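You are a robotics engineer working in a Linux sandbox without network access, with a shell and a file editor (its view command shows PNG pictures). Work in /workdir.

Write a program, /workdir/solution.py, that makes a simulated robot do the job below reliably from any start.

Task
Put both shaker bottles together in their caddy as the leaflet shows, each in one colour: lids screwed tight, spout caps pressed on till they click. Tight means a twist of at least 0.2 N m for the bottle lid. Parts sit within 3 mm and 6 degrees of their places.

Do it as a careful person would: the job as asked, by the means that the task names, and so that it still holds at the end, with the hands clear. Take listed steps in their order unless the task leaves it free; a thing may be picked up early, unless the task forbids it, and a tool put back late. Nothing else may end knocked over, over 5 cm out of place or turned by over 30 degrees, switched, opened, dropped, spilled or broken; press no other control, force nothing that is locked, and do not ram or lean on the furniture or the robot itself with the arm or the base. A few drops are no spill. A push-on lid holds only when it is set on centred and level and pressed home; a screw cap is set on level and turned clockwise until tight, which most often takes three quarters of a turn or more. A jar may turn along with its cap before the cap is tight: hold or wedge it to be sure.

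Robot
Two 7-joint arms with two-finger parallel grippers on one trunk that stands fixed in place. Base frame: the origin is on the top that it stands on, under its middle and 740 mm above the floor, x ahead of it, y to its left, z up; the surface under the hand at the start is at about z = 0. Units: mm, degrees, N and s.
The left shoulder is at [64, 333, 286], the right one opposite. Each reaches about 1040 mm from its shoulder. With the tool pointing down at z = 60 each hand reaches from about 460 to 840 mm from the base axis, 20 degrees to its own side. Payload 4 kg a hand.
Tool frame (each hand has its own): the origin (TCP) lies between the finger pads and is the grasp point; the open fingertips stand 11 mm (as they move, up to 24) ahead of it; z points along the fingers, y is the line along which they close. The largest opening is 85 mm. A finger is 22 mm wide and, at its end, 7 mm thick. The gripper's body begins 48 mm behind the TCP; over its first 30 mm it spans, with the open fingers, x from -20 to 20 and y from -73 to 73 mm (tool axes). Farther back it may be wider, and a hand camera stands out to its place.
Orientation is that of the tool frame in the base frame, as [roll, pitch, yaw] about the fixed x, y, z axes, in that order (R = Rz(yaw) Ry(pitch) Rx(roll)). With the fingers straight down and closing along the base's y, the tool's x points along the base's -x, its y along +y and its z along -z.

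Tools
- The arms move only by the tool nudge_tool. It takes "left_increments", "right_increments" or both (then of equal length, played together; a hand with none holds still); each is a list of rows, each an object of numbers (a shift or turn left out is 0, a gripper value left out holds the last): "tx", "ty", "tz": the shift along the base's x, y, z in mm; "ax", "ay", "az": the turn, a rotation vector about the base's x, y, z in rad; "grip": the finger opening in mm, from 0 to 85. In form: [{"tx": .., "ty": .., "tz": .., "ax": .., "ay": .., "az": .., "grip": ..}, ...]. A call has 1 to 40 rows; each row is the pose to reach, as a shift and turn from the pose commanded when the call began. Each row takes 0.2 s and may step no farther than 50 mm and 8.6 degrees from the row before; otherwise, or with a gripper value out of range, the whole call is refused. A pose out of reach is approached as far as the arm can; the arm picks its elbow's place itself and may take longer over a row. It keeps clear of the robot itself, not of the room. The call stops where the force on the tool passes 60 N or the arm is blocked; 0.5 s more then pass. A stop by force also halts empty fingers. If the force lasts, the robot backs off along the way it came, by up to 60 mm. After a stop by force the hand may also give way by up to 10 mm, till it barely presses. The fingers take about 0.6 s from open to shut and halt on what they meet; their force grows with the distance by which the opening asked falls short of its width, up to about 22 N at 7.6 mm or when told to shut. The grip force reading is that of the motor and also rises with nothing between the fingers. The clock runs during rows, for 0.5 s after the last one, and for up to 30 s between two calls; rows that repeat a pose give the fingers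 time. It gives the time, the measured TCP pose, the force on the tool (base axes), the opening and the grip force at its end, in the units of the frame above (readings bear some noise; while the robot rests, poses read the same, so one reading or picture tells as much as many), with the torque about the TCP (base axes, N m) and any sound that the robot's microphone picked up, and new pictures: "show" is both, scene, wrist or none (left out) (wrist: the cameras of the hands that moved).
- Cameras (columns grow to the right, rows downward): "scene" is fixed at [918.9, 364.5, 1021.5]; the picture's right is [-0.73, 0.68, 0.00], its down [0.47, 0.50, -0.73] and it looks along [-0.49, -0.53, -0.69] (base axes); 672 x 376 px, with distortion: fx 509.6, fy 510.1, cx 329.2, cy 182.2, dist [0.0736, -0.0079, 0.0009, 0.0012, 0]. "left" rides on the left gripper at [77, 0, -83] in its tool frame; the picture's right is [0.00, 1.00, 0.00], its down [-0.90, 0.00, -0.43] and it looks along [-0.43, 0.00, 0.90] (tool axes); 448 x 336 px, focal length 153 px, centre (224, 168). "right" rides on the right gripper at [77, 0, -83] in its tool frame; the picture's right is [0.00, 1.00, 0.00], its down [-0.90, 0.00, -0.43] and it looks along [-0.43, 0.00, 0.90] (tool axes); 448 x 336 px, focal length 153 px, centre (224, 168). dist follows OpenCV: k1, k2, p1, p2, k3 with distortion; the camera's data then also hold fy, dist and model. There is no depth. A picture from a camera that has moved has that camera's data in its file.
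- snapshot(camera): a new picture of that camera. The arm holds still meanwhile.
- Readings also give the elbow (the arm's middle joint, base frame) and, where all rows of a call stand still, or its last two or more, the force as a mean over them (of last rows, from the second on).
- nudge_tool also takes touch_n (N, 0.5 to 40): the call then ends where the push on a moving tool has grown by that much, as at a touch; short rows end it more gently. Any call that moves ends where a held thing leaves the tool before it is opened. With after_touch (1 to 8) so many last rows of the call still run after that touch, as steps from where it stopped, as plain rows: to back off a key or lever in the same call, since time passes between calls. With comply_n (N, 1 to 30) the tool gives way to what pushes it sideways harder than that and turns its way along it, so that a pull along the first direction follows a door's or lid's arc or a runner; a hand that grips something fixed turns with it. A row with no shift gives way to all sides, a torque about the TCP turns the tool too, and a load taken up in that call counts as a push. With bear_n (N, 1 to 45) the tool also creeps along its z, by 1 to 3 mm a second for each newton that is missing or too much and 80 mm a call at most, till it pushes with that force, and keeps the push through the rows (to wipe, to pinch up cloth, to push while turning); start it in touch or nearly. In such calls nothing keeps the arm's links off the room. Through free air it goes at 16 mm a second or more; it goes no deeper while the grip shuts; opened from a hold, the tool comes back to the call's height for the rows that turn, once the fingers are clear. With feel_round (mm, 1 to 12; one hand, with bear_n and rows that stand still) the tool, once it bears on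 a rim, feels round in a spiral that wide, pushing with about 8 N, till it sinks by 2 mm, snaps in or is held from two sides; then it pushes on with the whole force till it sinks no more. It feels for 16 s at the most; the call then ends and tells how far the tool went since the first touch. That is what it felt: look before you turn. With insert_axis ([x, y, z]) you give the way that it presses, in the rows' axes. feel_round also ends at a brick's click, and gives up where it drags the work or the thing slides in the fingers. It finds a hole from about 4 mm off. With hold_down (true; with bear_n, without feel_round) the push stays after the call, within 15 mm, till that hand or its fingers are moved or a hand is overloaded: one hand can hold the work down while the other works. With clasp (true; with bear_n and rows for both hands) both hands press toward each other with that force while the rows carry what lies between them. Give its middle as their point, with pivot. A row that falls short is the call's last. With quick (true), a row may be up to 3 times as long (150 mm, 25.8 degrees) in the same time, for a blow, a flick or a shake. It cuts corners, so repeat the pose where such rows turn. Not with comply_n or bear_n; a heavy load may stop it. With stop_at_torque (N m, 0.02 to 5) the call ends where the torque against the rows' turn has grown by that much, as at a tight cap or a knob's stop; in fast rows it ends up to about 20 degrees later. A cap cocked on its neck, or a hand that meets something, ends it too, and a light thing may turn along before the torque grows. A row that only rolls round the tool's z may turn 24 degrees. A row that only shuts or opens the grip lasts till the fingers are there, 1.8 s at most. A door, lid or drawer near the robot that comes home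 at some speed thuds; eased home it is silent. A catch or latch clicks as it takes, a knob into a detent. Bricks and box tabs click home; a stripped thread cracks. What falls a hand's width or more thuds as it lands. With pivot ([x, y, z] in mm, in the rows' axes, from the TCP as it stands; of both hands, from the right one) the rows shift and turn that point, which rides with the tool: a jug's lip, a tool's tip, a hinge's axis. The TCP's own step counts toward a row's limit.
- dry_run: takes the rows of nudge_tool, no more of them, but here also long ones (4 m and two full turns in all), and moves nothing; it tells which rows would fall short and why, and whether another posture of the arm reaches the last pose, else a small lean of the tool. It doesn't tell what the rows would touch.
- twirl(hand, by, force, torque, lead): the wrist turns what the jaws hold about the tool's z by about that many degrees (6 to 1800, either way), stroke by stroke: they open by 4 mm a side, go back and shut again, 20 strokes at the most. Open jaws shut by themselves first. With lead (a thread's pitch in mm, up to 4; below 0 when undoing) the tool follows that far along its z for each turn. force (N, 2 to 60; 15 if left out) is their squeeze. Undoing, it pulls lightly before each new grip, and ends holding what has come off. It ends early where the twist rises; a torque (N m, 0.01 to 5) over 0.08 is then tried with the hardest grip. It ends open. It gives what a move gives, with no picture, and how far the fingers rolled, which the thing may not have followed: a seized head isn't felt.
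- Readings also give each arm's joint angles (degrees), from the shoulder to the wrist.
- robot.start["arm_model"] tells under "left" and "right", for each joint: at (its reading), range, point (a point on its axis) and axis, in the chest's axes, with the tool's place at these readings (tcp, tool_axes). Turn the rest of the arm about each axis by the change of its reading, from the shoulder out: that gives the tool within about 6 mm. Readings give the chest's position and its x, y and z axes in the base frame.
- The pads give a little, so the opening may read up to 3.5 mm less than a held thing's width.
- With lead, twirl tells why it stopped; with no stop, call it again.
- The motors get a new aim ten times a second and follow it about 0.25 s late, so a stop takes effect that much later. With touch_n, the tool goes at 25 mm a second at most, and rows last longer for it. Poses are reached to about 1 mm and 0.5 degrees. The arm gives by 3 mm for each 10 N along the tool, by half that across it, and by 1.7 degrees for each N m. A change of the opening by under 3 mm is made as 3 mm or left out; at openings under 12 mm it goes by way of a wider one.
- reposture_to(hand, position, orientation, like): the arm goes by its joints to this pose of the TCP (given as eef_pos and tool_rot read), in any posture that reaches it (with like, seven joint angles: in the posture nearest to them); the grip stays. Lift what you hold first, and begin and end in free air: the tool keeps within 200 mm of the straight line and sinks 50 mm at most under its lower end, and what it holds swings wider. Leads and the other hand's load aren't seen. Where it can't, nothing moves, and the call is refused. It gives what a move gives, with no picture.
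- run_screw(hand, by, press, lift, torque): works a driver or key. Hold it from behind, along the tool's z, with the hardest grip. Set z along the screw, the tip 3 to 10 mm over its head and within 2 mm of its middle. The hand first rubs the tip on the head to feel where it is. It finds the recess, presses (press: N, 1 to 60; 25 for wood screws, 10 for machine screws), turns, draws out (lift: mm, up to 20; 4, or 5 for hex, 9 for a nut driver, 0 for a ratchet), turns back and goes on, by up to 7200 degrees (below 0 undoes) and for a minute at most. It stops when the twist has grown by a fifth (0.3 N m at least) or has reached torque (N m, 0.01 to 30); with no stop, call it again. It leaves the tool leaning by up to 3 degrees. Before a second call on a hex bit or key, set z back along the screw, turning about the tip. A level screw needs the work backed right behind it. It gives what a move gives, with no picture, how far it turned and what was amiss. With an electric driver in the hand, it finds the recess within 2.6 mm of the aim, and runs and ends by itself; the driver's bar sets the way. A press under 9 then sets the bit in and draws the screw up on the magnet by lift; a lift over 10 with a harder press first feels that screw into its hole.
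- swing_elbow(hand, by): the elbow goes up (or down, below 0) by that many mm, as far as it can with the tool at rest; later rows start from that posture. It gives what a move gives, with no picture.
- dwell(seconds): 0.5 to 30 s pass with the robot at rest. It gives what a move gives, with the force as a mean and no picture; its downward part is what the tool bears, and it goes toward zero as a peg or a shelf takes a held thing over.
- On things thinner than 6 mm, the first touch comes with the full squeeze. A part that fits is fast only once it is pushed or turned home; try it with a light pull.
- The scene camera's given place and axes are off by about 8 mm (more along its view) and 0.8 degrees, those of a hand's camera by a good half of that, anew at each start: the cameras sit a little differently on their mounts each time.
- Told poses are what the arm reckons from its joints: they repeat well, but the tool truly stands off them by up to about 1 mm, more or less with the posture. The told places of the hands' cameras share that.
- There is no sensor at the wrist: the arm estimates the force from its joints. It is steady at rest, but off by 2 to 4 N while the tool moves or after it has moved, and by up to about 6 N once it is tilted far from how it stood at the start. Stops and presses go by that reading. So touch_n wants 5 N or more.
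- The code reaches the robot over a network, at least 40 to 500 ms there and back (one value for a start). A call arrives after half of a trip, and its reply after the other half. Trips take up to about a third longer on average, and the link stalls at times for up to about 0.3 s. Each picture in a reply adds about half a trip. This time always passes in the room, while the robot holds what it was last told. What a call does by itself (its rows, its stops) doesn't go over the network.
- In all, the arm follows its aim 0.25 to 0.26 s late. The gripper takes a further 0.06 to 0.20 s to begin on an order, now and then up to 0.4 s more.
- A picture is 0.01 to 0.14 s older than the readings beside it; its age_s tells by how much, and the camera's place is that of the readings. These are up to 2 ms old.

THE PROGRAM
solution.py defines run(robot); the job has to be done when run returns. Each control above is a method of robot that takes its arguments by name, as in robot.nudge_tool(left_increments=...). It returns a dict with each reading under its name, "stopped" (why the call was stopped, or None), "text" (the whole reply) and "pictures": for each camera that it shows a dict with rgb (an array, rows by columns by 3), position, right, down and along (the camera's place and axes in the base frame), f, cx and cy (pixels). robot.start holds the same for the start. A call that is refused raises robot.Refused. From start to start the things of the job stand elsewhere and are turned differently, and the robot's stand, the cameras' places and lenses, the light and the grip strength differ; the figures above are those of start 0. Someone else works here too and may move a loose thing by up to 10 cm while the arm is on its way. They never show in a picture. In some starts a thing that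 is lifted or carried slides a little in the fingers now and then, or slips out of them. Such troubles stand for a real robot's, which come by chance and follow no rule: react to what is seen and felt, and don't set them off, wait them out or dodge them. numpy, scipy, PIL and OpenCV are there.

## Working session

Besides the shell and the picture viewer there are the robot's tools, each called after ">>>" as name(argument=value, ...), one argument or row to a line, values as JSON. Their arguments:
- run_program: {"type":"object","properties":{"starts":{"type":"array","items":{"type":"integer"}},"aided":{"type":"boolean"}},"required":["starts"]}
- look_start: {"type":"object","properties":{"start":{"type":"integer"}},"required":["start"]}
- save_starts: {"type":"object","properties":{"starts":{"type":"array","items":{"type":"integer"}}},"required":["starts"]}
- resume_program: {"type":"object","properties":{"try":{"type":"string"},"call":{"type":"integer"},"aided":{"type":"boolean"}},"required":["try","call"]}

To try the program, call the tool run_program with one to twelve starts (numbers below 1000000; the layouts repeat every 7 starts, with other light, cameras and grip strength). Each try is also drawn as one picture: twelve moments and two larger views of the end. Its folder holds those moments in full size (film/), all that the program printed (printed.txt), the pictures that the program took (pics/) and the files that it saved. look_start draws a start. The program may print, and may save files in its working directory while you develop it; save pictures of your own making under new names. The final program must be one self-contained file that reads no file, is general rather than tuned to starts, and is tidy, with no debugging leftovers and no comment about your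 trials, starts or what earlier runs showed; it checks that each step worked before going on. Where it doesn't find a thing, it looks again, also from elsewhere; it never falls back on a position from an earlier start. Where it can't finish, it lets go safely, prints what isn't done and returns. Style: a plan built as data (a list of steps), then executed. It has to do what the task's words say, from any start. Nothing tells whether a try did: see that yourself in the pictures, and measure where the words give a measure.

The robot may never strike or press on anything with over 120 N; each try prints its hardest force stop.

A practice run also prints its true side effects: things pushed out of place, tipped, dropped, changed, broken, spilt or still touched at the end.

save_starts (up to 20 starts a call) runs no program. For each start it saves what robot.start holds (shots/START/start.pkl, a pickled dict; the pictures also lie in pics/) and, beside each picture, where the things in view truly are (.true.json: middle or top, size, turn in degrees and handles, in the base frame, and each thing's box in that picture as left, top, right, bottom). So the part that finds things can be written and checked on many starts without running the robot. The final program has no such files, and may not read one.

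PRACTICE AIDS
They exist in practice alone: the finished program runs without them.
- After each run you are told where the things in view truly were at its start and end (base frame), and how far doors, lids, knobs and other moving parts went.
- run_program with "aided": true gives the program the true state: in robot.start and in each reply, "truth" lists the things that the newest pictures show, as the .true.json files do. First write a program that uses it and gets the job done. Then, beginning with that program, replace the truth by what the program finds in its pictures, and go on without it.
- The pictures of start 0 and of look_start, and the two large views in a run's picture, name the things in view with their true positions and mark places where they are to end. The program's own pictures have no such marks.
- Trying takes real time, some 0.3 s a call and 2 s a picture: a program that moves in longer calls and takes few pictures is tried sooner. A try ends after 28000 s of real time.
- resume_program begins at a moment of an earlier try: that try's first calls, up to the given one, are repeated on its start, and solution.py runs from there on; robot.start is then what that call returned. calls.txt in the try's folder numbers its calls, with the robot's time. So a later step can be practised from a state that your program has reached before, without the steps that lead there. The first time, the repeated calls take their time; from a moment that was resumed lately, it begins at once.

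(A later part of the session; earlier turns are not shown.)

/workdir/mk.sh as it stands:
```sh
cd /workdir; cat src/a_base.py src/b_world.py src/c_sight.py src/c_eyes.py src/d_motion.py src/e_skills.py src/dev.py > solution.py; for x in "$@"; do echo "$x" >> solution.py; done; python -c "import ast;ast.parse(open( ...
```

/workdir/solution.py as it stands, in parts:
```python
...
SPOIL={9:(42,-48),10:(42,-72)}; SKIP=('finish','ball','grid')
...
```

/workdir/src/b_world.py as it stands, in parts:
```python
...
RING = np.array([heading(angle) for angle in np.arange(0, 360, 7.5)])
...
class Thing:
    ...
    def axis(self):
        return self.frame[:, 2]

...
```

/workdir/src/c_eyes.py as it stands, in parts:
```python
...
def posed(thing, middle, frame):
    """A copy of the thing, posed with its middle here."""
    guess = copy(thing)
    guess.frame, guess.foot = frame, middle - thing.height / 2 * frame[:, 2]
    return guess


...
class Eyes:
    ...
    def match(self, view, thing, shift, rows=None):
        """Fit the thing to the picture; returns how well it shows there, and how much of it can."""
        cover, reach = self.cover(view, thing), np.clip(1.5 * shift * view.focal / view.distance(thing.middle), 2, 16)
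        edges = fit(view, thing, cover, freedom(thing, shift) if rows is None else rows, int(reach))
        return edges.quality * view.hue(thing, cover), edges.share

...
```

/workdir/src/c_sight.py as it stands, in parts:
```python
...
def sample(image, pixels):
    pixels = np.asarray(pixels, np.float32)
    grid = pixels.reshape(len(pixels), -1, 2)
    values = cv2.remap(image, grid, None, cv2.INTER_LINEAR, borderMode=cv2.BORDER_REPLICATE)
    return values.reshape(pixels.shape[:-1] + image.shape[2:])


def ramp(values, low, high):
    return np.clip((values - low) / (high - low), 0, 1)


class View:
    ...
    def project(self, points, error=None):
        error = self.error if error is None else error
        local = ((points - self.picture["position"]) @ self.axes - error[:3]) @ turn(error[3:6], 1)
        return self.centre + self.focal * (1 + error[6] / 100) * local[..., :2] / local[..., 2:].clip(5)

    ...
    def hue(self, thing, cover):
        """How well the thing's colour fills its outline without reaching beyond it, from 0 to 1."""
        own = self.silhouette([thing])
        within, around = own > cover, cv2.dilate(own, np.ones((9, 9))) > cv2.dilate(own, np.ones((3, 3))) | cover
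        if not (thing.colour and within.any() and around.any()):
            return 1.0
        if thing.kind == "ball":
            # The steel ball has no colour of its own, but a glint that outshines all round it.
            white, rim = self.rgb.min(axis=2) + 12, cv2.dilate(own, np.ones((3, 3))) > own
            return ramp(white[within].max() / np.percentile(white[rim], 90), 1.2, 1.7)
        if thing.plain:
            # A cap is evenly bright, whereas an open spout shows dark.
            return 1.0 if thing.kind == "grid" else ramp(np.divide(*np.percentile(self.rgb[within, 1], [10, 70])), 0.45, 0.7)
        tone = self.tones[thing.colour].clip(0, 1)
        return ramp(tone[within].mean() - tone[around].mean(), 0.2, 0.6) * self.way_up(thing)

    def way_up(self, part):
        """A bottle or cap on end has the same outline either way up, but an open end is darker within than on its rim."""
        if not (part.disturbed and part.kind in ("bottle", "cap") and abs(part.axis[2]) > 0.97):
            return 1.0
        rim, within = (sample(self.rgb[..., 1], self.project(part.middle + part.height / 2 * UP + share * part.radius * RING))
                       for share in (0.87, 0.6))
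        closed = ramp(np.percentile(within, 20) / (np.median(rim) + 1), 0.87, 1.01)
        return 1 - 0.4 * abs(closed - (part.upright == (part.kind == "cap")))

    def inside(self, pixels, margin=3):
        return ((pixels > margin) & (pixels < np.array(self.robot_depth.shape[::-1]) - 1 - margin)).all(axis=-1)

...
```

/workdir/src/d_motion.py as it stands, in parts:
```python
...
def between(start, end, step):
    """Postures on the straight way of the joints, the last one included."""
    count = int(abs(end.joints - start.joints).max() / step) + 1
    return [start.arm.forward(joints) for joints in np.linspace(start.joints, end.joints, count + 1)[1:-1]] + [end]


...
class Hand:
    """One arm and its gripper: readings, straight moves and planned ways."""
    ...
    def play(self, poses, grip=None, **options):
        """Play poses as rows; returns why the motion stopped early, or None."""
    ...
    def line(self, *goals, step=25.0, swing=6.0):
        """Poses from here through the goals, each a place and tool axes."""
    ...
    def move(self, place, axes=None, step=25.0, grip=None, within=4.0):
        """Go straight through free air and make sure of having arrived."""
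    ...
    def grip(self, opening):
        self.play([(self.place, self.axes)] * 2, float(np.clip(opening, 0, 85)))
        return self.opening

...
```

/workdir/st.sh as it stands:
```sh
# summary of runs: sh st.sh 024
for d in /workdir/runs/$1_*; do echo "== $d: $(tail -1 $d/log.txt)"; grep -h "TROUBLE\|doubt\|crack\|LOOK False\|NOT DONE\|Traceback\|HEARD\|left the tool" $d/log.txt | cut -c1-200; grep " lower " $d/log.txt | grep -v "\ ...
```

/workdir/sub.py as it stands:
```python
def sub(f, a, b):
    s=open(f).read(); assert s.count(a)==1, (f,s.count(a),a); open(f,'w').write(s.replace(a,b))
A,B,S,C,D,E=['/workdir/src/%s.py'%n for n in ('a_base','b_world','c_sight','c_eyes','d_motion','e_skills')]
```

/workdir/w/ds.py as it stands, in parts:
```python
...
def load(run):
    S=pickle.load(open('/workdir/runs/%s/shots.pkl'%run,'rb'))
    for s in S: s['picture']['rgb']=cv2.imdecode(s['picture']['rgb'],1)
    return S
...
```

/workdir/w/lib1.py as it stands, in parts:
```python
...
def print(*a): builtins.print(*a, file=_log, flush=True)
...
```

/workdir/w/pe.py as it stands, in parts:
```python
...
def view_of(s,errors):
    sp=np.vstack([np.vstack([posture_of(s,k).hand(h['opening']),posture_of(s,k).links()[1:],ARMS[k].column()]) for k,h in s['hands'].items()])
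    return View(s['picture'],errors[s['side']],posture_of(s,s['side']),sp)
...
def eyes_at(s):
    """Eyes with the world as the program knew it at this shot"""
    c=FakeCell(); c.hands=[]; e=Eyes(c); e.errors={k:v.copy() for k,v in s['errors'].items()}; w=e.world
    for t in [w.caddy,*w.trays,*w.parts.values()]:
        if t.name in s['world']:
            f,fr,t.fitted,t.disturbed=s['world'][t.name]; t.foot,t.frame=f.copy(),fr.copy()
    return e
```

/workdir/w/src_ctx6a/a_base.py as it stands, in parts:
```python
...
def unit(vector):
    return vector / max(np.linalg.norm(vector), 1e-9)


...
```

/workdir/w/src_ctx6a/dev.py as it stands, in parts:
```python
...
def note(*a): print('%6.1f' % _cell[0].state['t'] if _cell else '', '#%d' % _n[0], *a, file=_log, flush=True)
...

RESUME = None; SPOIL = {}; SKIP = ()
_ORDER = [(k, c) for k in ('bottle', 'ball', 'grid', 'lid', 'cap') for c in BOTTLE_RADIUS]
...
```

View /workdir/w/a.png

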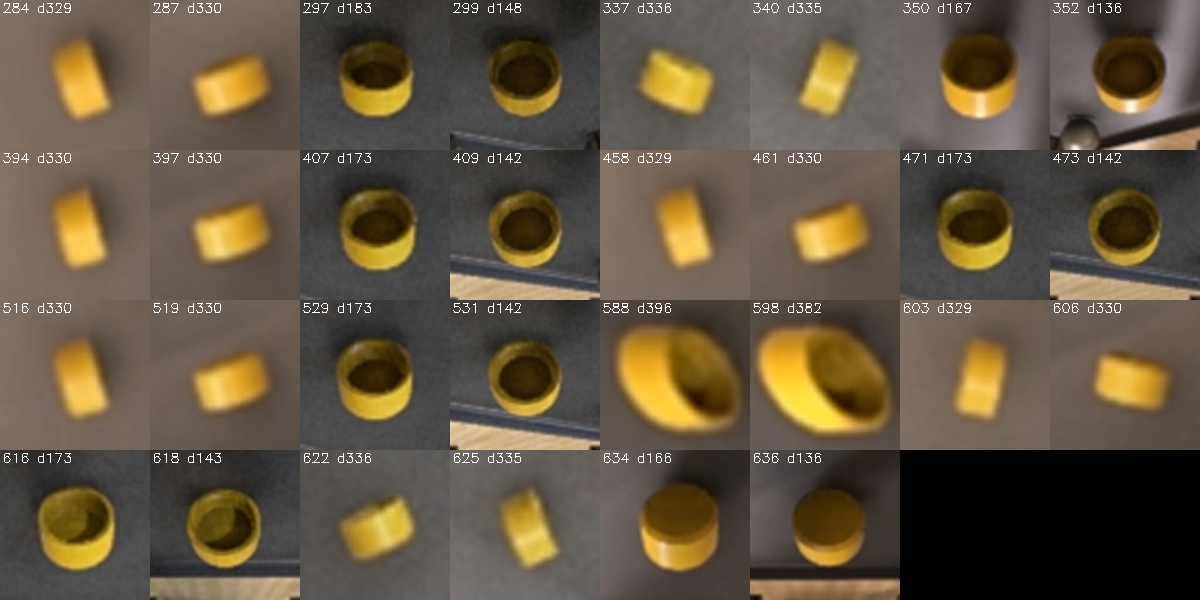

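```bash
cd /workdir; python - <<'EOF'
from sub import *
s=open('src/c_sight.py').read()
a=s.index("    def way_up(self, part):"); b=s.index("    def inside(self")
s=s[:a]+'''    def way_round(self, part):
        """A bottle or cap has much the same outline either way round, but its open end is darker within than on the rim."""
        facing = unit(self.eye - part.middle) @ part.axis
        if not (part.disturbed and part.kind in ("bottle", "cap") and abs(facing) > 0.45):
            return 1.0
        end, ring = part.top if facing > 0 else part.foot, part.radius * RING @ part.frame.T
        rim, within = (sample(self.rgb[..., 1], self.project(end + share * ring)) for share in (0.87, 0.6))
        closed = ramp(np.percentile(within, 20) / (np.median(rim) + 1), 0.87, 1.01)
        return 1 - 0.4 * abs(closed - ((facing > 0) == (part.kind == "cap")))

'''+s[b:]
open('src/c_sight.py','w').write(s.replace("self.way_up(thing)","self.way_round(thing)"))
EOF
cd w; cat > u8.py <<'EOF'
from pe import *
import collections
for run in sys.argv[1:]:
    for s in load(run):
        if 'look' not in s['tag'] and '_looked' not in s['tag']: continue
        e=eyes_at(s)
        for p in e.world.parts.values():
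            if p.kind in ('bottle','cap') and p.disturbed and abs(p.axis[2])<0.5 and np.linalg.norm(s['hands'][s['side']]['place']-p.middle)<150:
                v=view_of(s,e.errors); out=[]
                for fr in (p.frame,p.frame*[1,-1,-1]):
                    g=posed(p,p.middle,fr); q,_=e.match(v,g,4); facing=unit(v.eye-g.middle)@g.axis
                    end,ring=g.top if facing>0 else g.foot,g.radius*RING@g.frame.T
                    rim,within=(sample(v.rgb[...,1],v.project(end+k*ring)) for k in (0.87,0.6))
                    out.append('q %.2f raw %.2f facing %.2f ratio %.2f'%(q,q/v.way_round(g),facing,np.percentile(within,20)/(np.median(rim)+1)))
                print(run[-2:],s['call'],p,' | '.join(out))
EOF
python u8.py 027_start30 025_start30 025_start31 025_start33 025_start32 | awk 'NR<=100' | cut -c1-140
```

```text
30 297 yellow cap q 0.51 raw 0.84 facing 0.71 ratio 0.57 | q 0.83 raw 0.83 facing -0.71 ratio 0.44
30 299 yellow cap q 0.48 raw 0.80 facing 0.87 ratio 0.51 | q 0.80 raw 0.80 facing -0.87 ratio 0.43
30 350 yellow cap q 0.51 raw 0.85 facing 0.73 ratio 0.61 | q 0.86 raw 0.86 facing -0.73 ratio 0.46
30 352 yellow cap q 0.41 raw 0.68 facing 0.90 ratio 0.58 | q 0.70 raw 0.70 facing -0.90 ratio 0.54
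30 407 yellow cap q 0.49 raw 0.82 facing 0.77 ratio 0.53 | q 0.80 raw 0.80 facing -0.78 ratio 0.34
30 409 yellow cap q 0.48 raw 0.80 facing 0.91 ratio 0.38 | q 0.81 raw 0.81 facing -0.91 ratio 0.34
30 471 yellow cap q 0.49 raw 0.82 facing 0.77 ratio 0.49 | q 0.80 raw 0.80 facing -0.77 ratio 0.35
30 473 yellow cap q 0.48 raw 0.80 facing 0.92 ratio 0.41 | q 0.81 raw 0.81 facing -0.92 ratio 0.33
30 529 yellow cap q 0.51 raw 0.84 facing 0.75 ratio 0.51 | q 0.85 raw 0.85 facing -0.76 ratio 0.35
30 531 yellow cap q 0.51 raw 0.84 facing 0.91 ratio 0.42 | q 0.84 raw 0.84 facing -0.91 ratio 0.35
30 616 yellow cap q 0.57 raw 0.94 facing 0.77 ratio 0.55 | q 0.94 raw 0.94 facing -0.78 ratio 0.43
30 618 yellow cap q 0.00 raw 0.00 facing 0.92 ratio 0.40 | q 0.00 raw 0.00 facing -0.92 ratio 0.40
30 634 yellow cap q 0.56 raw 0.93 facing 0.73 ratio 0.76 | q 0.94 raw 0.94 facing -0.73 ratio 0.79
30 636 yellow cap q 0.52 raw 0.86 facing 0.90 ratio 0.83 | q 0.88 raw 0.88 facing -0.90 ratio 0.82
30 96 yellow bottle q 0.66 raw 0.66 facing 0.01 ratio 1.05 | q 0.64 raw 0.64 facing -0.00 ratio 1.02
30 98 yellow bottle q 0.70 raw 0.70 facing 0.02 ratio 1.05 | q 0.77 raw 0.77 facing -0.01 ratio 1.02
30 124 yellow bottle q 0.39 raw 0.65 facing 0.70 ratio 1.11 | q 0.54 raw 0.54 facing -0.70 ratio 1.05
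30 126 yellow bottle q 0.34 raw 0.57 facing 0.84 ratio 1.14 | q 0.45 raw 0.45 facing -0.83 ratio 1.09
30 208 teal bottle q 0.34 raw 0.57 facing 0.72 ratio 1.15 | q 0.56 raw 0.56 facing -0.71 ratio 1.09
30 210 teal bottle q 0.35 raw 0.59 facing 0.86 ratio 1.13 | q 0.50 raw 0.50 facing -0.85 ratio 1.11
30 273 teal bottle q 0.29 raw 0.48 facing 0.72 ratio 1.08 | q 0.54 raw 0.54 facing -0.71 ratio 1.01
30 275 teal bottle q 0.31 raw 0.52 facing 0.87 ratio 1.06 | q 0.44 raw 0.44 facing -0.85 ratio 1.01
30 279 teal bottle q 0.31 raw 0.51 facing 0.72 ratio 1.05 | q 0.54 raw 0.56 facing -0.72 ratio 1.00
30 281 teal bottle q 0.32 raw 0.54 facing 0.87 ratio 1.07 | q 0.43 raw 0.43 facing -0.86 ratio 1.02
31 84 yellow bottle q 0.43 raw 0.72 facing 0.78 ratio 1.09 | q 0.67 raw 0.67 facing -0.76 ratio 1.02
31 86 yellow bottle q 0.41 raw 0.69 facing 0.94 ratio 1.02 | q 0.49 raw 0.51 facing -0.92 ratio 0.99
31 159 teal bottle q 0.43 raw 0.72 facing 0.70 ratio 1.02 | q 0.59 raw 0.70 facing -0.69 ratio 0.96
31 161 teal bottle q 0.33 raw 0.54 facing 0.85 ratio 1.05 | q 0.48 raw 0.51 facing -0.84 ratio 0.99
33 88 yellow bottle q 0.42 raw 0.69 facing 0.74 ratio 1.09 | q 0.68 raw 0.68 facing -0.71 ratio 1.03
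33 90 yellow bottle q 0.36 raw 0.60 facing 0.90 ratio 1.02 | q 0.51 raw 0.51 facing -0.89 ratio 1.02
33 163 teal bottle q 0.38 raw 0.64 facing 0.72 ratio 1.12 | q 0.59 raw 0.60 facing -0.71 ratio 1.01
33 165 teal bottle q 0.41 raw 0.68 facing 0.87 ratio 1.19 | q 0.61 raw 0.61 facing -0.85 ratio 1.15
33 236 teal bottle q 0.39 raw 0.65 facing 0.72 ratio 1.19 | q 0.65 raw 0.65 facing -0.71 ratio 1.08
33 238 teal bottle q 0.39 raw 0.65 facing 0.87 ratio 1.09 | q 0.52 raw 0.52 facing -0.85 ratio 1.08
33 305 teal bottle q 0.40 raw 0.67 facing 0.72 ratio 1.22 | q 0.63 raw 0.63 facing -0.71 ratio 1.11
33 307 teal bottle q 0.41 raw 0.69 facing 0.87 ratio 1.14 | q 0.58 raw 0.58 facing -0.85 ratio 1.08
33 355 teal bottle q 0.39 raw 0.64 facing 0.76 ratio 1.04 | q 0.64 raw 0.66 facing -0.75 ratio 1.00
33 357 teal bottle q 0.46 raw 0.75 facing 0.91 ratio 1.00 | q 0.70 raw 0.72 facing -0.89 ratio 1.00
33 407 teal bottle q 0.43 raw 0.72 facing 0.77 ratio 1.21 | q 0.62 raw 0.62 facing -0.76 ratio 1.10
33 409 teal bottle q 0.44 raw 0.74 facing 0.91 ratio 1.08 | q 0.66 raw 0.66 facing -0.89 ratio 1.14
33 463 teal bottle q 0.40 raw 0.67 facing 0.77 ratio 1.04 | q 0.56 raw 0.63 facing -0.76 ratio 0.97
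33 465 teal bottle q 0.46 raw 0.77 facing 0.91 ratio 1.01 | q 0.73 raw 0.73 facing -0.89 ratio 1.02
33 552 teal bottle q 0.39 raw 0.65 facing 0.76 ratio 1.08 | q 0.61 raw 0.61 facing -0.74 ratio 1.05
33 554 teal bottle q 0.43 raw 0.68 facing 0.91 ratio 1.00 | q 0.66 raw 0.66 facing -0.89 ratio 1.02
33 599 teal bottle q 0.39 raw 0.66 facing 0.76 ratio 1.09 | q 0.61 raw 0.61 facing -0.74 ratio 1.04
33 601 teal bottle q 0.44 raw 0.73 facing 0.91 ratio 1.03 | q 0.66 raw 0.66 facing -0.89 ratio 1.04
32 85 yellow bottle q 0.71 raw 0.80 facing 0.77 ratio 0.91 | q 0.41 raw 0.68 facing -0.76 ratio 0.85
32 87 yellow bottle q 0.68 raw 0.68 facing 0.91 ratio 0.86 | q 0.34 raw 0.54 facing -0.89 ratio 0.88
32 134 yellow bottle q 0.83 raw 0.83 facing 0.75 ratio 0.86 | q 0.44 raw 0.74 facing -0.74 ratio 0.79
32 136 yellow bottle q 0.74 raw 0.74 facing 0.90 ratio 0.84 | q 0.40 raw 0.67 facing -0.88 ratio 0.81
32 183 yellow bottle q 0.78 raw 0.78 facing 0.70 ratio 0.83 | q 0.46 raw 0.76 facing -0.69 ratio 0.77
32 185 yellow bottle q 0.75 raw 0.75 facing 0.85 ratio 0.85 | q 0.42 raw 0.70 facing -0.83 ratio 0.77
32 237 yellow bottle q 0.78 raw 0.78 facing 0.72 ratio 0.87 | q 0.45 raw 0.75 facing -0.71 ratio 0.80
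32 239 yellow bottle q 0.78 raw 0.78 facing 0.88 ratio 0.81 | q 0.40 raw 0.67 facing -0.86 ratio 0.77
32 289 yellow bottle q 0.36 raw 0.61 facing 0.76 ratio 1.15 | q 0.57 raw 0.57 facing -0.75 ratio 1.07
32 291 yellow bottle q 0.37 raw 0.61 facing 0.90 ratio 1.19 | q 0.58 raw 0.58 facing -0.88 ratio 1.15
32 338 yellow bottle q 0.86 raw 0.86 facing -0.09 ratio 0.99 | q 0.70 raw 0.70 facing 0.08 ratio 1.01
32 367 yellow bottle q 0.45 raw 0.74 facing 0.70 ratio 1.13 | q 0.72 raw 0.72 facing -0.68 ratio 1.08
32 369 yellow bottle q 0.41 raw 0.68 facing 0.85 ratio 1.09 | q 0.59 raw 0.59 facing -0.84 ratio 1.06
32 417 yellow bottle q 0.47 raw 0.79 facing 0.76 ratio 1.07 | q 0.62 raw 0.68 facing -0.75 ratio 0.98
32 419 yellow bottle q 0.39 raw 0.66 facing 0.91 ratio 1.01 | q 0.58 raw 0.58 facing -0.89 ratio 1.02
32 469 yellow bottle q 0.76 raw 0.82 facing 0.76 ratio 0.90 | q 0.44 raw 0.73 facing -0.75 ratio 0.87
32 471 yellow bottle q 0.65 raw 0.74 facing 0.90 ratio 0.91 | q 0.39 raw 0.65 facing -0.89 ratio 0.86
32 518 yellow bottle q 0.75 raw 0.83 facing 0.76 ratio 0.90 | q 0.45 raw 0.75 facing -0.75 ratio 0.86
32 520 yellow bottle q 0.70 raw 0.73 facing 0.91 ratio 0.88 | q 0.41 raw 0.68 facing -0.89 ratio 0.85
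32 573 yellow bottle q 0.66 raw 0.86 facing 0.70 ratio 0.95 | q 0.45 raw 0.74 facing -0.69 ratio 0.87
32 575 yellow bottle q 0.59 raw 0.71 facing 0.85 ratio 0.93 | q 0.44 raw 0.58 facing -0.85 ratio 0.92
32 627 yellow bottle q 0.48 raw 0.79 facing 0.76 ratio 1.09 | q 0.68 raw 0.69 facing -0.75 ratio 1.00
32 629 yellow bottle q 0.45 raw 0.75 facing 0.91 ratio 1.02 | q 0.58 raw 0.63 facing -0.89 ratio 0.98
32 676 yellow bottle q 0.70 raw 0.84 facing 0.76 ratio 0.93 | q 0.46 raw 0.76 facing -0.75 ratio 0.87
32 678 yellow bottle q 0.70 raw 0.74 facing 0.90 ratio 0.89 | q 0.41 raw 0.69 facing -0.89 ratio 0.84
32 726 yellow bottle q 0.45 raw 0.75 facing 0.75 ratio 1.07 | q 0.59 raw 0.65 facing -0.74 ratio 0.98
32 728 yellow bottle q 0.42 raw 0.70 facing 0.90 ratio 1.06 | q 0.67 raw 0.67 facing -0.89 ratio 1.02
32 777 yellow bottle q 0.40 raw 0.66 facing 0.64 ratio 1.12 | q 0.76 raw 0.76 facing -0.63 ratio 1.12
32 779 yellow bottle q 0.42 raw 0.70 facing 0.79 ratio 1.18 | q 0.85 raw 0.85 facing -0.78 ratio 1.18
32 824 yellow bottle q 0.63 raw 0.79 facing 0.69 ratio 0.94 | q 0.50 raw 0.72 facing -0.67 ratio 0.90
32 826 yellow bottle q 0.69 raw 0.81 facing 0.85 ratio 0.92 | q 0.40 raw 0.64 facing -0.83 ratio 0.88
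32 876 yellow bottle q 0.62 raw 0.87 facing 0.69 ratio 0.97 | q 0.52 raw 0.76 facing -0.68 ratio 0.90
32 878 yellow bottle q 0.54 raw 0.69 facing 0.84 ratio 0.94 | q 0.41 raw 0.51 facing -0.82 ratio 0.94
32 924 yellow bottle q 0.76 raw 0.84 facing 0.76 ratio 0.90 | q 0.42 raw 0.71 facing -0.75 ratio 0.86
32 926 yellow bottle q 0.65 raw 0.71 facing 0.90 ratio 0.90 | q 0.38 raw 0.63 facing -0.89 ratio 0.84
32 970 yellow bottle q 0.49 raw 0.81 facing 0.70 ratio 1.01 | q 0.59 raw 0.73 facing -0.68 ratio 0.94
32 972 yellow bottle q 0.53 raw 0.72 facing 0.85 ratio 0.96 | q 0.51 raw 0.59 facing -0.83 ratio 0.96
32 1020 yellow bottle q 0.87 raw 0.87 facing 0.77 ratio 0.83 | q 0.48 raw 0.79 facing -0.75 ratio 0.81
32 1022 yellow bottle q 0.74 raw 0.74 facing 0.91 ratio 0.81 | q 0.37 raw 0.62 facing -0.90 ratio 0.80
32 1378 yellow cap q 0.88 raw 0.96 facing 0.70 ratio 0.98 | q 0.80 raw 0.95 facing -0.71 ratio 0.93
32 1380 yellow cap q 0.63 raw 0.93 facing 0.89 ratio 0.90 | q 0.82 raw 0.91 facing -0.89 ratio 0.91
```

```bash
cd /workdir; python - <<'EOF'
from sub import *
sub(S,"""        facing = unit(self.eye - part.middle) @ part.axis
        if not (part.disturbed and part.kind in ("bottle", "cap") and abs(facing) > 0.45):
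            return 1.0""","""        facing, on_end = unit(self.eye - part.middle) @ part.axis, abs(part.axis[2]) > 0.97
        if not (part.disturbed and abs(facing) > 0.45 and (part.kind == "cap" or part.kind == "bottle" and on_end)):
            return 1.0""")
sub(S,"(np.median(rim) + 1), 0.87, 1.01)","(np.median(rim) + 1), *((0.87, 1.01) if on_end else (0.6, 0.76)))")
sub(C,"""        guess = copy(thing)
        quality, _ = self.match(view, guess, 4)
        note("look",""","""        guess, turned = copy(thing), posed(thing, thing.middle, thing.frame * [1, -1, -1])
        quality, _ = self.match(view, guess, 4)
        if thing.disturbed and (rival := self.match(view, turned, 4)[0]) > quality + 0.09:
            quality, guess = rival, turned
        note("look",""")
EOF
sed -n '/def look/,/return True/p' src/c_eyes.py
```

```text
    def look(self, hand, thing):
        """Take a picture, and measure the thing and what the hand holds; tells whether the thing shows."""
        view = self.view(hand)
        if hand.load:
            self.measure_load(hand, view)
        guess, turned = copy(thing), posed(thing, thing.middle, thing.frame * [1, -1, -1])
        quality, _ = self.match(view, guess, 4)
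        if thing.disturbed and (rival := self.match(view, turned, 4)[0]) > quality + 0.09:
            quality, guess = rival, turned
        note("look", thing, round(quality, 2), round(_, 2), guess.foot - thing.foot)
        self.review(view, [thing])
        if quality < enough(thing):
            return not thing.fitted and not self.find([thing], [view])
        if not thing.fitted:
            thing.foot, thing.frame = guess.foot, guess.frame
        elif not thing.plain:
            shift = guess.foot - thing.foot
            for part in self.world.stack(thing.colour):
                part.foot = part.foot + shift
        return True
```

```bash
cd /workdir; sh st.sh 024 2>/dev/null | grep -v doubt | cut -c1-150 | head -50; python - <<'EOF'
s=open('src/dev.py').read()
s=s.replace("RESUME = None; SPOIL = {}; SKIP = ()","""RESUME = None; SPOIL = {}; SKIP = (); DROP = ()
_follow = Hand.follow; _dropped = set()
def _dropping(self, stops):
    part = self.load and self.load[0]
    if part and part.kind in DROP and part.name not in _dropped and part.upright:
        _dropped.add(part.name)
        share = np.random.default_rng(int(self.cell.state['t'] * 10)).uniform(0, 1)
        if np.linalg.norm(stops[0].place - self.place) > 1: self.move(stops[0].place, step=20)
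        goals = [(i.place, i.axes) for a, b in zip(stops, stops[1:]) for i in between(a, b, 4)]
        self.play(self.line(*goals[:max(int(share * len(goals)), 1)], step=30, swing=8))
        note('DROP', part, round(share, 2), self.place); self.grip(part.width + 15); self.grip(0)
    _follow(self, stops)
Hand.follow = _dropping""")
open('src/dev.py','w').write(s)
EOF
sh mk.sh "DROP=('bottle','grid','lid','cap'); SKIP=('finish','ball')"
```

```text
== /workdir/runs/024_start0: 1087.0 #604 real time 1628 cpu 28
 668.7 #363 found teal lid 0.77 [154.7 -30.4   4. ] [0. 0. 1.]
== /workdir/runs/024_start29: 1006.4 #614 real time 1440 cpu 26
 873.3 #528 found yellow cap 0.81 [254.5  -6.9   4. ] [0. 0. 1.]
== /workdir/runs/024_start30: 1023.8 #621 real time 1477 cpu 24
== /workdir/runs/024_start31:  980.7 #605 real time 1681 cpu 24
== /workdir/runs/024_start32:  292.6 #152 real time 255 cpu 16
 279.0 #147 TROUBLE no way to take the ball for the teal bottle
 292.6 #152 TROUBLE no way to take the ball for the teal bottle
 292.6 #152 TROUBLE no way to take the ball for the teal bottle
 292.6 #152 TROUBLE no way to take the ball for the teal bottle
 292.6 #152 TROUBLE no way to take the ball for the teal bottle
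 292.6 #152 NOT DONE
== /workdir/runs/024_start33:  935.7 #613 real time 1517 cpu 27
 274.9 #164 found yellow grid 0.75 [328.7 111.4   4. ] [0. 0. 1.]
== /workdir/runs/024_start34: 1040.3 #619 real time 1434 cpu 27
 134.3 #63 found ball for the yellow bottle 0.41 [ 214.9 -523.4    0. ] [0. 0. 1.]
 134.3 #63 found yellow bottle 0.57 [ 236.2 -653.     4. ] [0. 0. 1.]
 139.1 #67 found ball for the yellow bottle 0.41 [ 284.3 -597.     4. ] [0. 0. 1.]
== /workdir/runs/024_start7: 1119.8 #582 real time 1621 cpu 27
```

>>> run_program(
  starts=[39,40,41,44],
  aided=true,
)

```text
start 39: the program ran to its end; ended at 1209 s after 699 calls; force stops 0; side effects: none; picture: runs/028_start39/film.png
truly, at the start (base frame, mm): bottle caddy middle [195.0, -352.0, 17.0], turned 99.0 degrees; shaker bottle middle [172.0, -587.0, 62.0], turned 93.0 degrees; mixing ball middle [282.0, -582.0, 18.0], turned 93.0 degrees; strainer grid middle [227.0, -61.0, 17.0], turned 87.0 degrees; shaker bottle middle [176.0, -677.0, 52.0], turned 93.0 degrees; mixing ball middle [286.0, -672.0, 18.0], turned 93.0 degrees; strainer grid middle [232.0, 29.0, 17.0], turned 87.0 degrees; bottle lid middle [147.0, 33.0, 22.0], turned 87.0 degrees; spout cap middle [307.0, 24.0, 12.0], turned 87.0 degrees; bottle lid middle [143.0, -57.0, 22.0], turned 87.0 degrees; spout cap middle [302.0, -65.0, 12.0], turned 87.0 degrees; bottle tray middle [224.0, -629.0, 8.0], turned 93.0 degrees; bottle lid tray middle [220.0, -16.0, 8.0], turned 87.0 degrees
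truly, at the end (base frame, mm): bottle caddy middle [195.0, -352.0, 17.0], turned 99.0 degrees; shaker bottle middle [203.0, -401.0, 68.0], turned -148.0 degrees; mixing ball middle [282.0, -582.0, 18.0], turned 93.0 degrees; shaker bottle middle [187.0, -302.0, 58.0], turned 172.0 degrees; mixing ball middle [286.0, -672.0, 18.0], turned 93.0 degrees; bottle lid middle [203.0, -401.0, 138.0], turned -2.0 degrees; spout cap middle [220.0, -15.0, 12.0], turned 167.0 degrees; bottle lid middle [187.0, -302.0, 118.0], turned 89.0 degrees; spout cap middle [250.0, -308.0, 8.0], turned 21.0 degrees; bottle tray middle [224.0, -630.0, 8.0], turned 93.0 degrees; napkin middle [49.0, -957.0, 18.0], its own corners [[84.0, -911.0, 1.0], [134.0, -979.0, 15.0], [20.0, -1058.0, 1.0], [-68.0, -847.0, 1.0]], 32% lying open
Mishap: the yellow bottle has slipped out of the fingers
Mishap: the teal bottle has slipped out of the fingers
Mishap: the yellow grid has slipped out of the fingers
Mishap: the teal grid has slipped out of the fingers
Mishap: the yellow lid has slipped out of the fingers
Mishap: the teal lid has slipped out of the fingers
Mishap: the yellow cap has slipped out of the fingers
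Mishap: the fingers did not get hold of the yellow cap
Mishap: the teal cap has slipped out of the fingers
Mishap: the teal cap does not go into its place
Mishap: no way to take the yellow cap
Mishap: no way to take the yellow cap
NOT DONE press the spout caps on

start 40: the program ran to its end; ended at 824 s after 425 calls; force stops 0; side effects: none; picture: runs/028_start40/film.png
truly, at the start (base frame, mm): bottle caddy middle [214.0, -319.0, 17.0], turned 102.0 degrees; shaker bottle middle [230.0, -545.0, 62.0], turned 90.0 degrees; mixing ball middle [340.0, -545.0, 18.0], turned 90.0 degrees; strainer grid middle [293.0, 5.0, 17.0], turned 90.0 degrees; shaker bottle middle [230.0, -635.0, 52.0], turned 90.0 degrees; mixing ball middle [340.0, -635.0, 18.0], turned 90.0 degrees; strainer grid middle [293.0, 95.0, 17.0], turned 90.0 degrees; bottle lid middle [208.0, 94.0, 22.0], turned 90.0 degrees; spout cap middle [368.0, 95.0, 12.0], turned 90.0 degrees; bottle lid middle [208.0, 4.0, 22.0], turned 90.0 degrees; spout cap middle [368.0, 5.0, 12.0], turned 90.0 degrees; bottle tray middle [280.0, -590.0, 8.0], turned 90.0 degrees; bottle lid tray middle [283.0, 50.0, 8.0], turned 90.0 degrees
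truly, at the end (base frame, mm): bottle caddy middle [214.0, -319.0, 17.0], turned 102.0 degrees; shaker bottle middle [241.0, -589.0, 62.0], turned -156.0 degrees; mixing ball middle [340.0, -545.0, 18.0], turned 90.0 degrees; strainer grid middle [293.0, 5.0, 17.0], turned 90.0 degrees; shaker bottle middle [250.0, -330.0, 82.0], turned 156.0 degrees; mixing ball middle [340.0, -635.0, 18.0], turned 90.0 degrees; strainer grid middle [293.0, 95.0, 17.0], turned 90.0 degrees; bottle lid middle [208.0, 94.0, 22.0], turned 90.0 degrees; spout cap middle [368.0, 95.0, 12.0], turned 90.0 degrees; bottle lid middle [208.0, 4.0, 22.0], turned 90.0 degrees; spout cap middle [368.0, 5.0, 12.0], turned 90.0 degrees; napkin middle [99.0, -907.0, 18.0], its own corners [[134.0, -861.0, 1.0], [184.0, -929.0, 15.0], [70.0, -1008.0, 1.0], [-18.0, -797.0, 1.0]], 32% lying open; bottle tray middle [280.0, -589.0, 8.0], turned 90.0 degrees
Mishap: the yellow bottle has slipped out of the fingers
Mishap: the yellow bottle does not stay where it was seen
Mishap: no way to place the teal bottle
Mishap: no way to place the teal bottle
Mishap: the yellow bottle does not stay where it was seen
Mishap: the yellow bottle does not stay where it was seen
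NOT DONE stand the bottles in the caddy

start 41: the program ran to its end; ended at 1243 s after 672 calls; force stops 0; side effects: none; picture: runs/028_start41/film.png
truly, at the start (base frame, mm): bottle caddy middle [200.0, -351.0, 17.0], turned 77.0 degrees; shaker bottle middle [172.0, -599.0, 62.0], turned 91.0 degrees; mixing ball middle [282.0, -597.0, 18.0], turned 91.0 degrees; strainer grid middle [262.0, -57.0, 17.0], turned 100.0 degrees; shaker bottle middle [173.0, -689.0, 52.0], turned 91.0 degrees; mixing ball middle [283.0, -687.0, 18.0], turned 91.0 degrees; strainer grid middle [247.0, 32.0, 17.0], turned 100.0 degrees; bottle lid middle [163.0, 17.0, 22.0], turned 100.0 degrees; spout cap middle [321.0, 45.0, 12.0], turned 100.0 degrees; bottle lid middle [179.0, -72.0, 22.0], turned 100.0 degrees; spout cap middle [336.0, -44.0, 12.0], turned 100.0 degrees; bottle lid tray middle [245.0, -14.0, 8.0], turned 100.0 degrees; bottle tray middle [222.0, -643.0, 8.0], turned 91.0 degrees; napkin middle [49.0, -957.0, 18.0], its own corners [[85.0, -911.0, 1.0], [134.0, -979.0, 15.0], [20.0, -1058.0, 1.0], [-67.0, -847.0, 1.0]], 32% lying open
truly, at the end (base frame, mm): bottle caddy middle [201.0, -350.0, 17.0], turned 77.0 degrees; shaker bottle middle [189.0, -398.0, 68.0], turned 132.0 degrees; mixing ball middle [266.0, -611.0, 18.0], turned 85.0 degrees; shaker bottle middle [213.0, -303.0, 58.0], turned -168.0 degrees; mixing ball middle [293.0, -706.0, 18.0], turned 116.0 degrees; bottle lid middle [189.0, -398.0, 138.0], turned -17.0 degrees; spout cap middle [89.0, -276.0, 15.0], turned 20.0 degrees; bottle lid middle [213.0, -303.0, 118.0], turned 113.0 degrees; spout cap middle [213.0, -303.0, 135.0], turned 74.0 degrees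; bottle tray middle [209.0, -658.0, 8.0], turned 93.0 degrees; napkin middle [49.0, -957.0, 18.0], its own corners [[85.0, -911.0, 1.0], [134.0, -979.0, 15.0], [20.0, -1058.0, 1.0], [-67.0, -847.0, 1.0]], 32% lying open
Mishap: the yellow bottle has slipped out of the fingers
Mishap: no way to take the yellow bottle
Mishap: the teal bottle has slipped out of the fingers
Mishap: the yellow grid has slipped out of the fingers
Mishap: the teal grid has slipped out of the fingers
Mishap: the yellow lid has slipped out of the fingers
Mishap: the teal lid has slipped out of the fingers
Mishap: the yellow cap has slipped out of the fingers
Mishap: the teal cap has slipped out of the fingers
Mishap: no clear way for the right arm
Mishap: no way to take the teal cap
Mishap: no way to take the teal cap
Mishap: no way to take the teal cap
Mishap: no way to take the teal cap
NOT DONE press the spout caps on

start 44: the program ran to its end; ended at 906 s after 472 calls; force stops 0; side effects: none; picture: runs/028_start44/film.png
truly, at the start (base frame, mm): bottle caddy middle [205.0, -377.0, 17.0], turned -94.0 degrees; shaker bottle middle [229.0, -118.0, 62.0], turned -90.0 degrees; mixing ball middle [119.0, -118.0, 18.0], turned -90.0 degrees; strainer grid middle [161.0, -660.0, 17.0], turned -96.0 degrees; shaker bottle middle [229.0, -28.0, 52.0], turned -90.0 degrees; strainer grid middle [151.0, -750.0, 17.0], turned -96.0 degrees; bottle lid middle [235.0, -759.0, 22.0], turned -96.0 degrees; spout cap middle [76.0, -741.0, 12.0], turned -96.0 degrees; bottle lid middle [245.0, -670.0, 22.0], turned -96.0 degrees; spout cap middle [86.0, -652.0, 12.0], turned -96.0 degrees; bottle lid tray middle [166.0, -706.0, 8.0], turned -96.0 degrees; shaker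 leaflet middle [479.0, -355.0, 133.0], turned -85.0 degrees
truly, at the end (base frame, mm): bottle caddy middle [205.0, -377.0, 17.0], turned -94.0 degrees; shaker bottle middle [247.0, -250.0, 49.0], turned -137.0 degrees; mixing ball middle [119.0, -118.0, 18.0], turned -90.0 degrees; strainer grid middle [161.0, -660.0, 17.0], turned -96.0 degrees; shaker bottle middle [201.0, -428.0, 58.0], turned 167.0 degrees; mixing ball middle [119.0, -28.0, 18.0], turned -90.0 degrees; strainer grid middle [151.0, -750.0, 17.0], turned -96.0 degrees; bottle lid middle [235.0, -759.0, 22.0], turned -96.0 degrees; spout cap middle [76.0, -741.0, 12.0], turned -96.0 degrees; bottle lid middle [245.0, -670.0, 22.0], turned -96.0 degrees; spout cap middle [86.0, -652.0, 12.0], turned -96.0 degrees; napkin middle [351.0, 257.0, 18.0], its own corners [[315.0, 211.0, 1.0], [265.0, 279.0, 15.0], [380.0, 358.0, 1.0], [467.0, 148.0, 1.0]], 32% lying open; bottle lid tray middle [166.0, -706.0, 8.0], turned -96.0 degrees
Mishap: the yellow bottle has slipped out of the fingers
Mishap: the teal bottle has slipped out of the fingers
Mishap: the teal bottle does not stay where it was seen
Mishap: the teal bottle does not stay where it was seen
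Mishap: the teal bottle does not stay where it was seen
Mishap: the teal bottle does not stay where it was seen
Mishap: the teal bottle does not stay where it was seen
NOT DONE stand the bottles in the caddy
```

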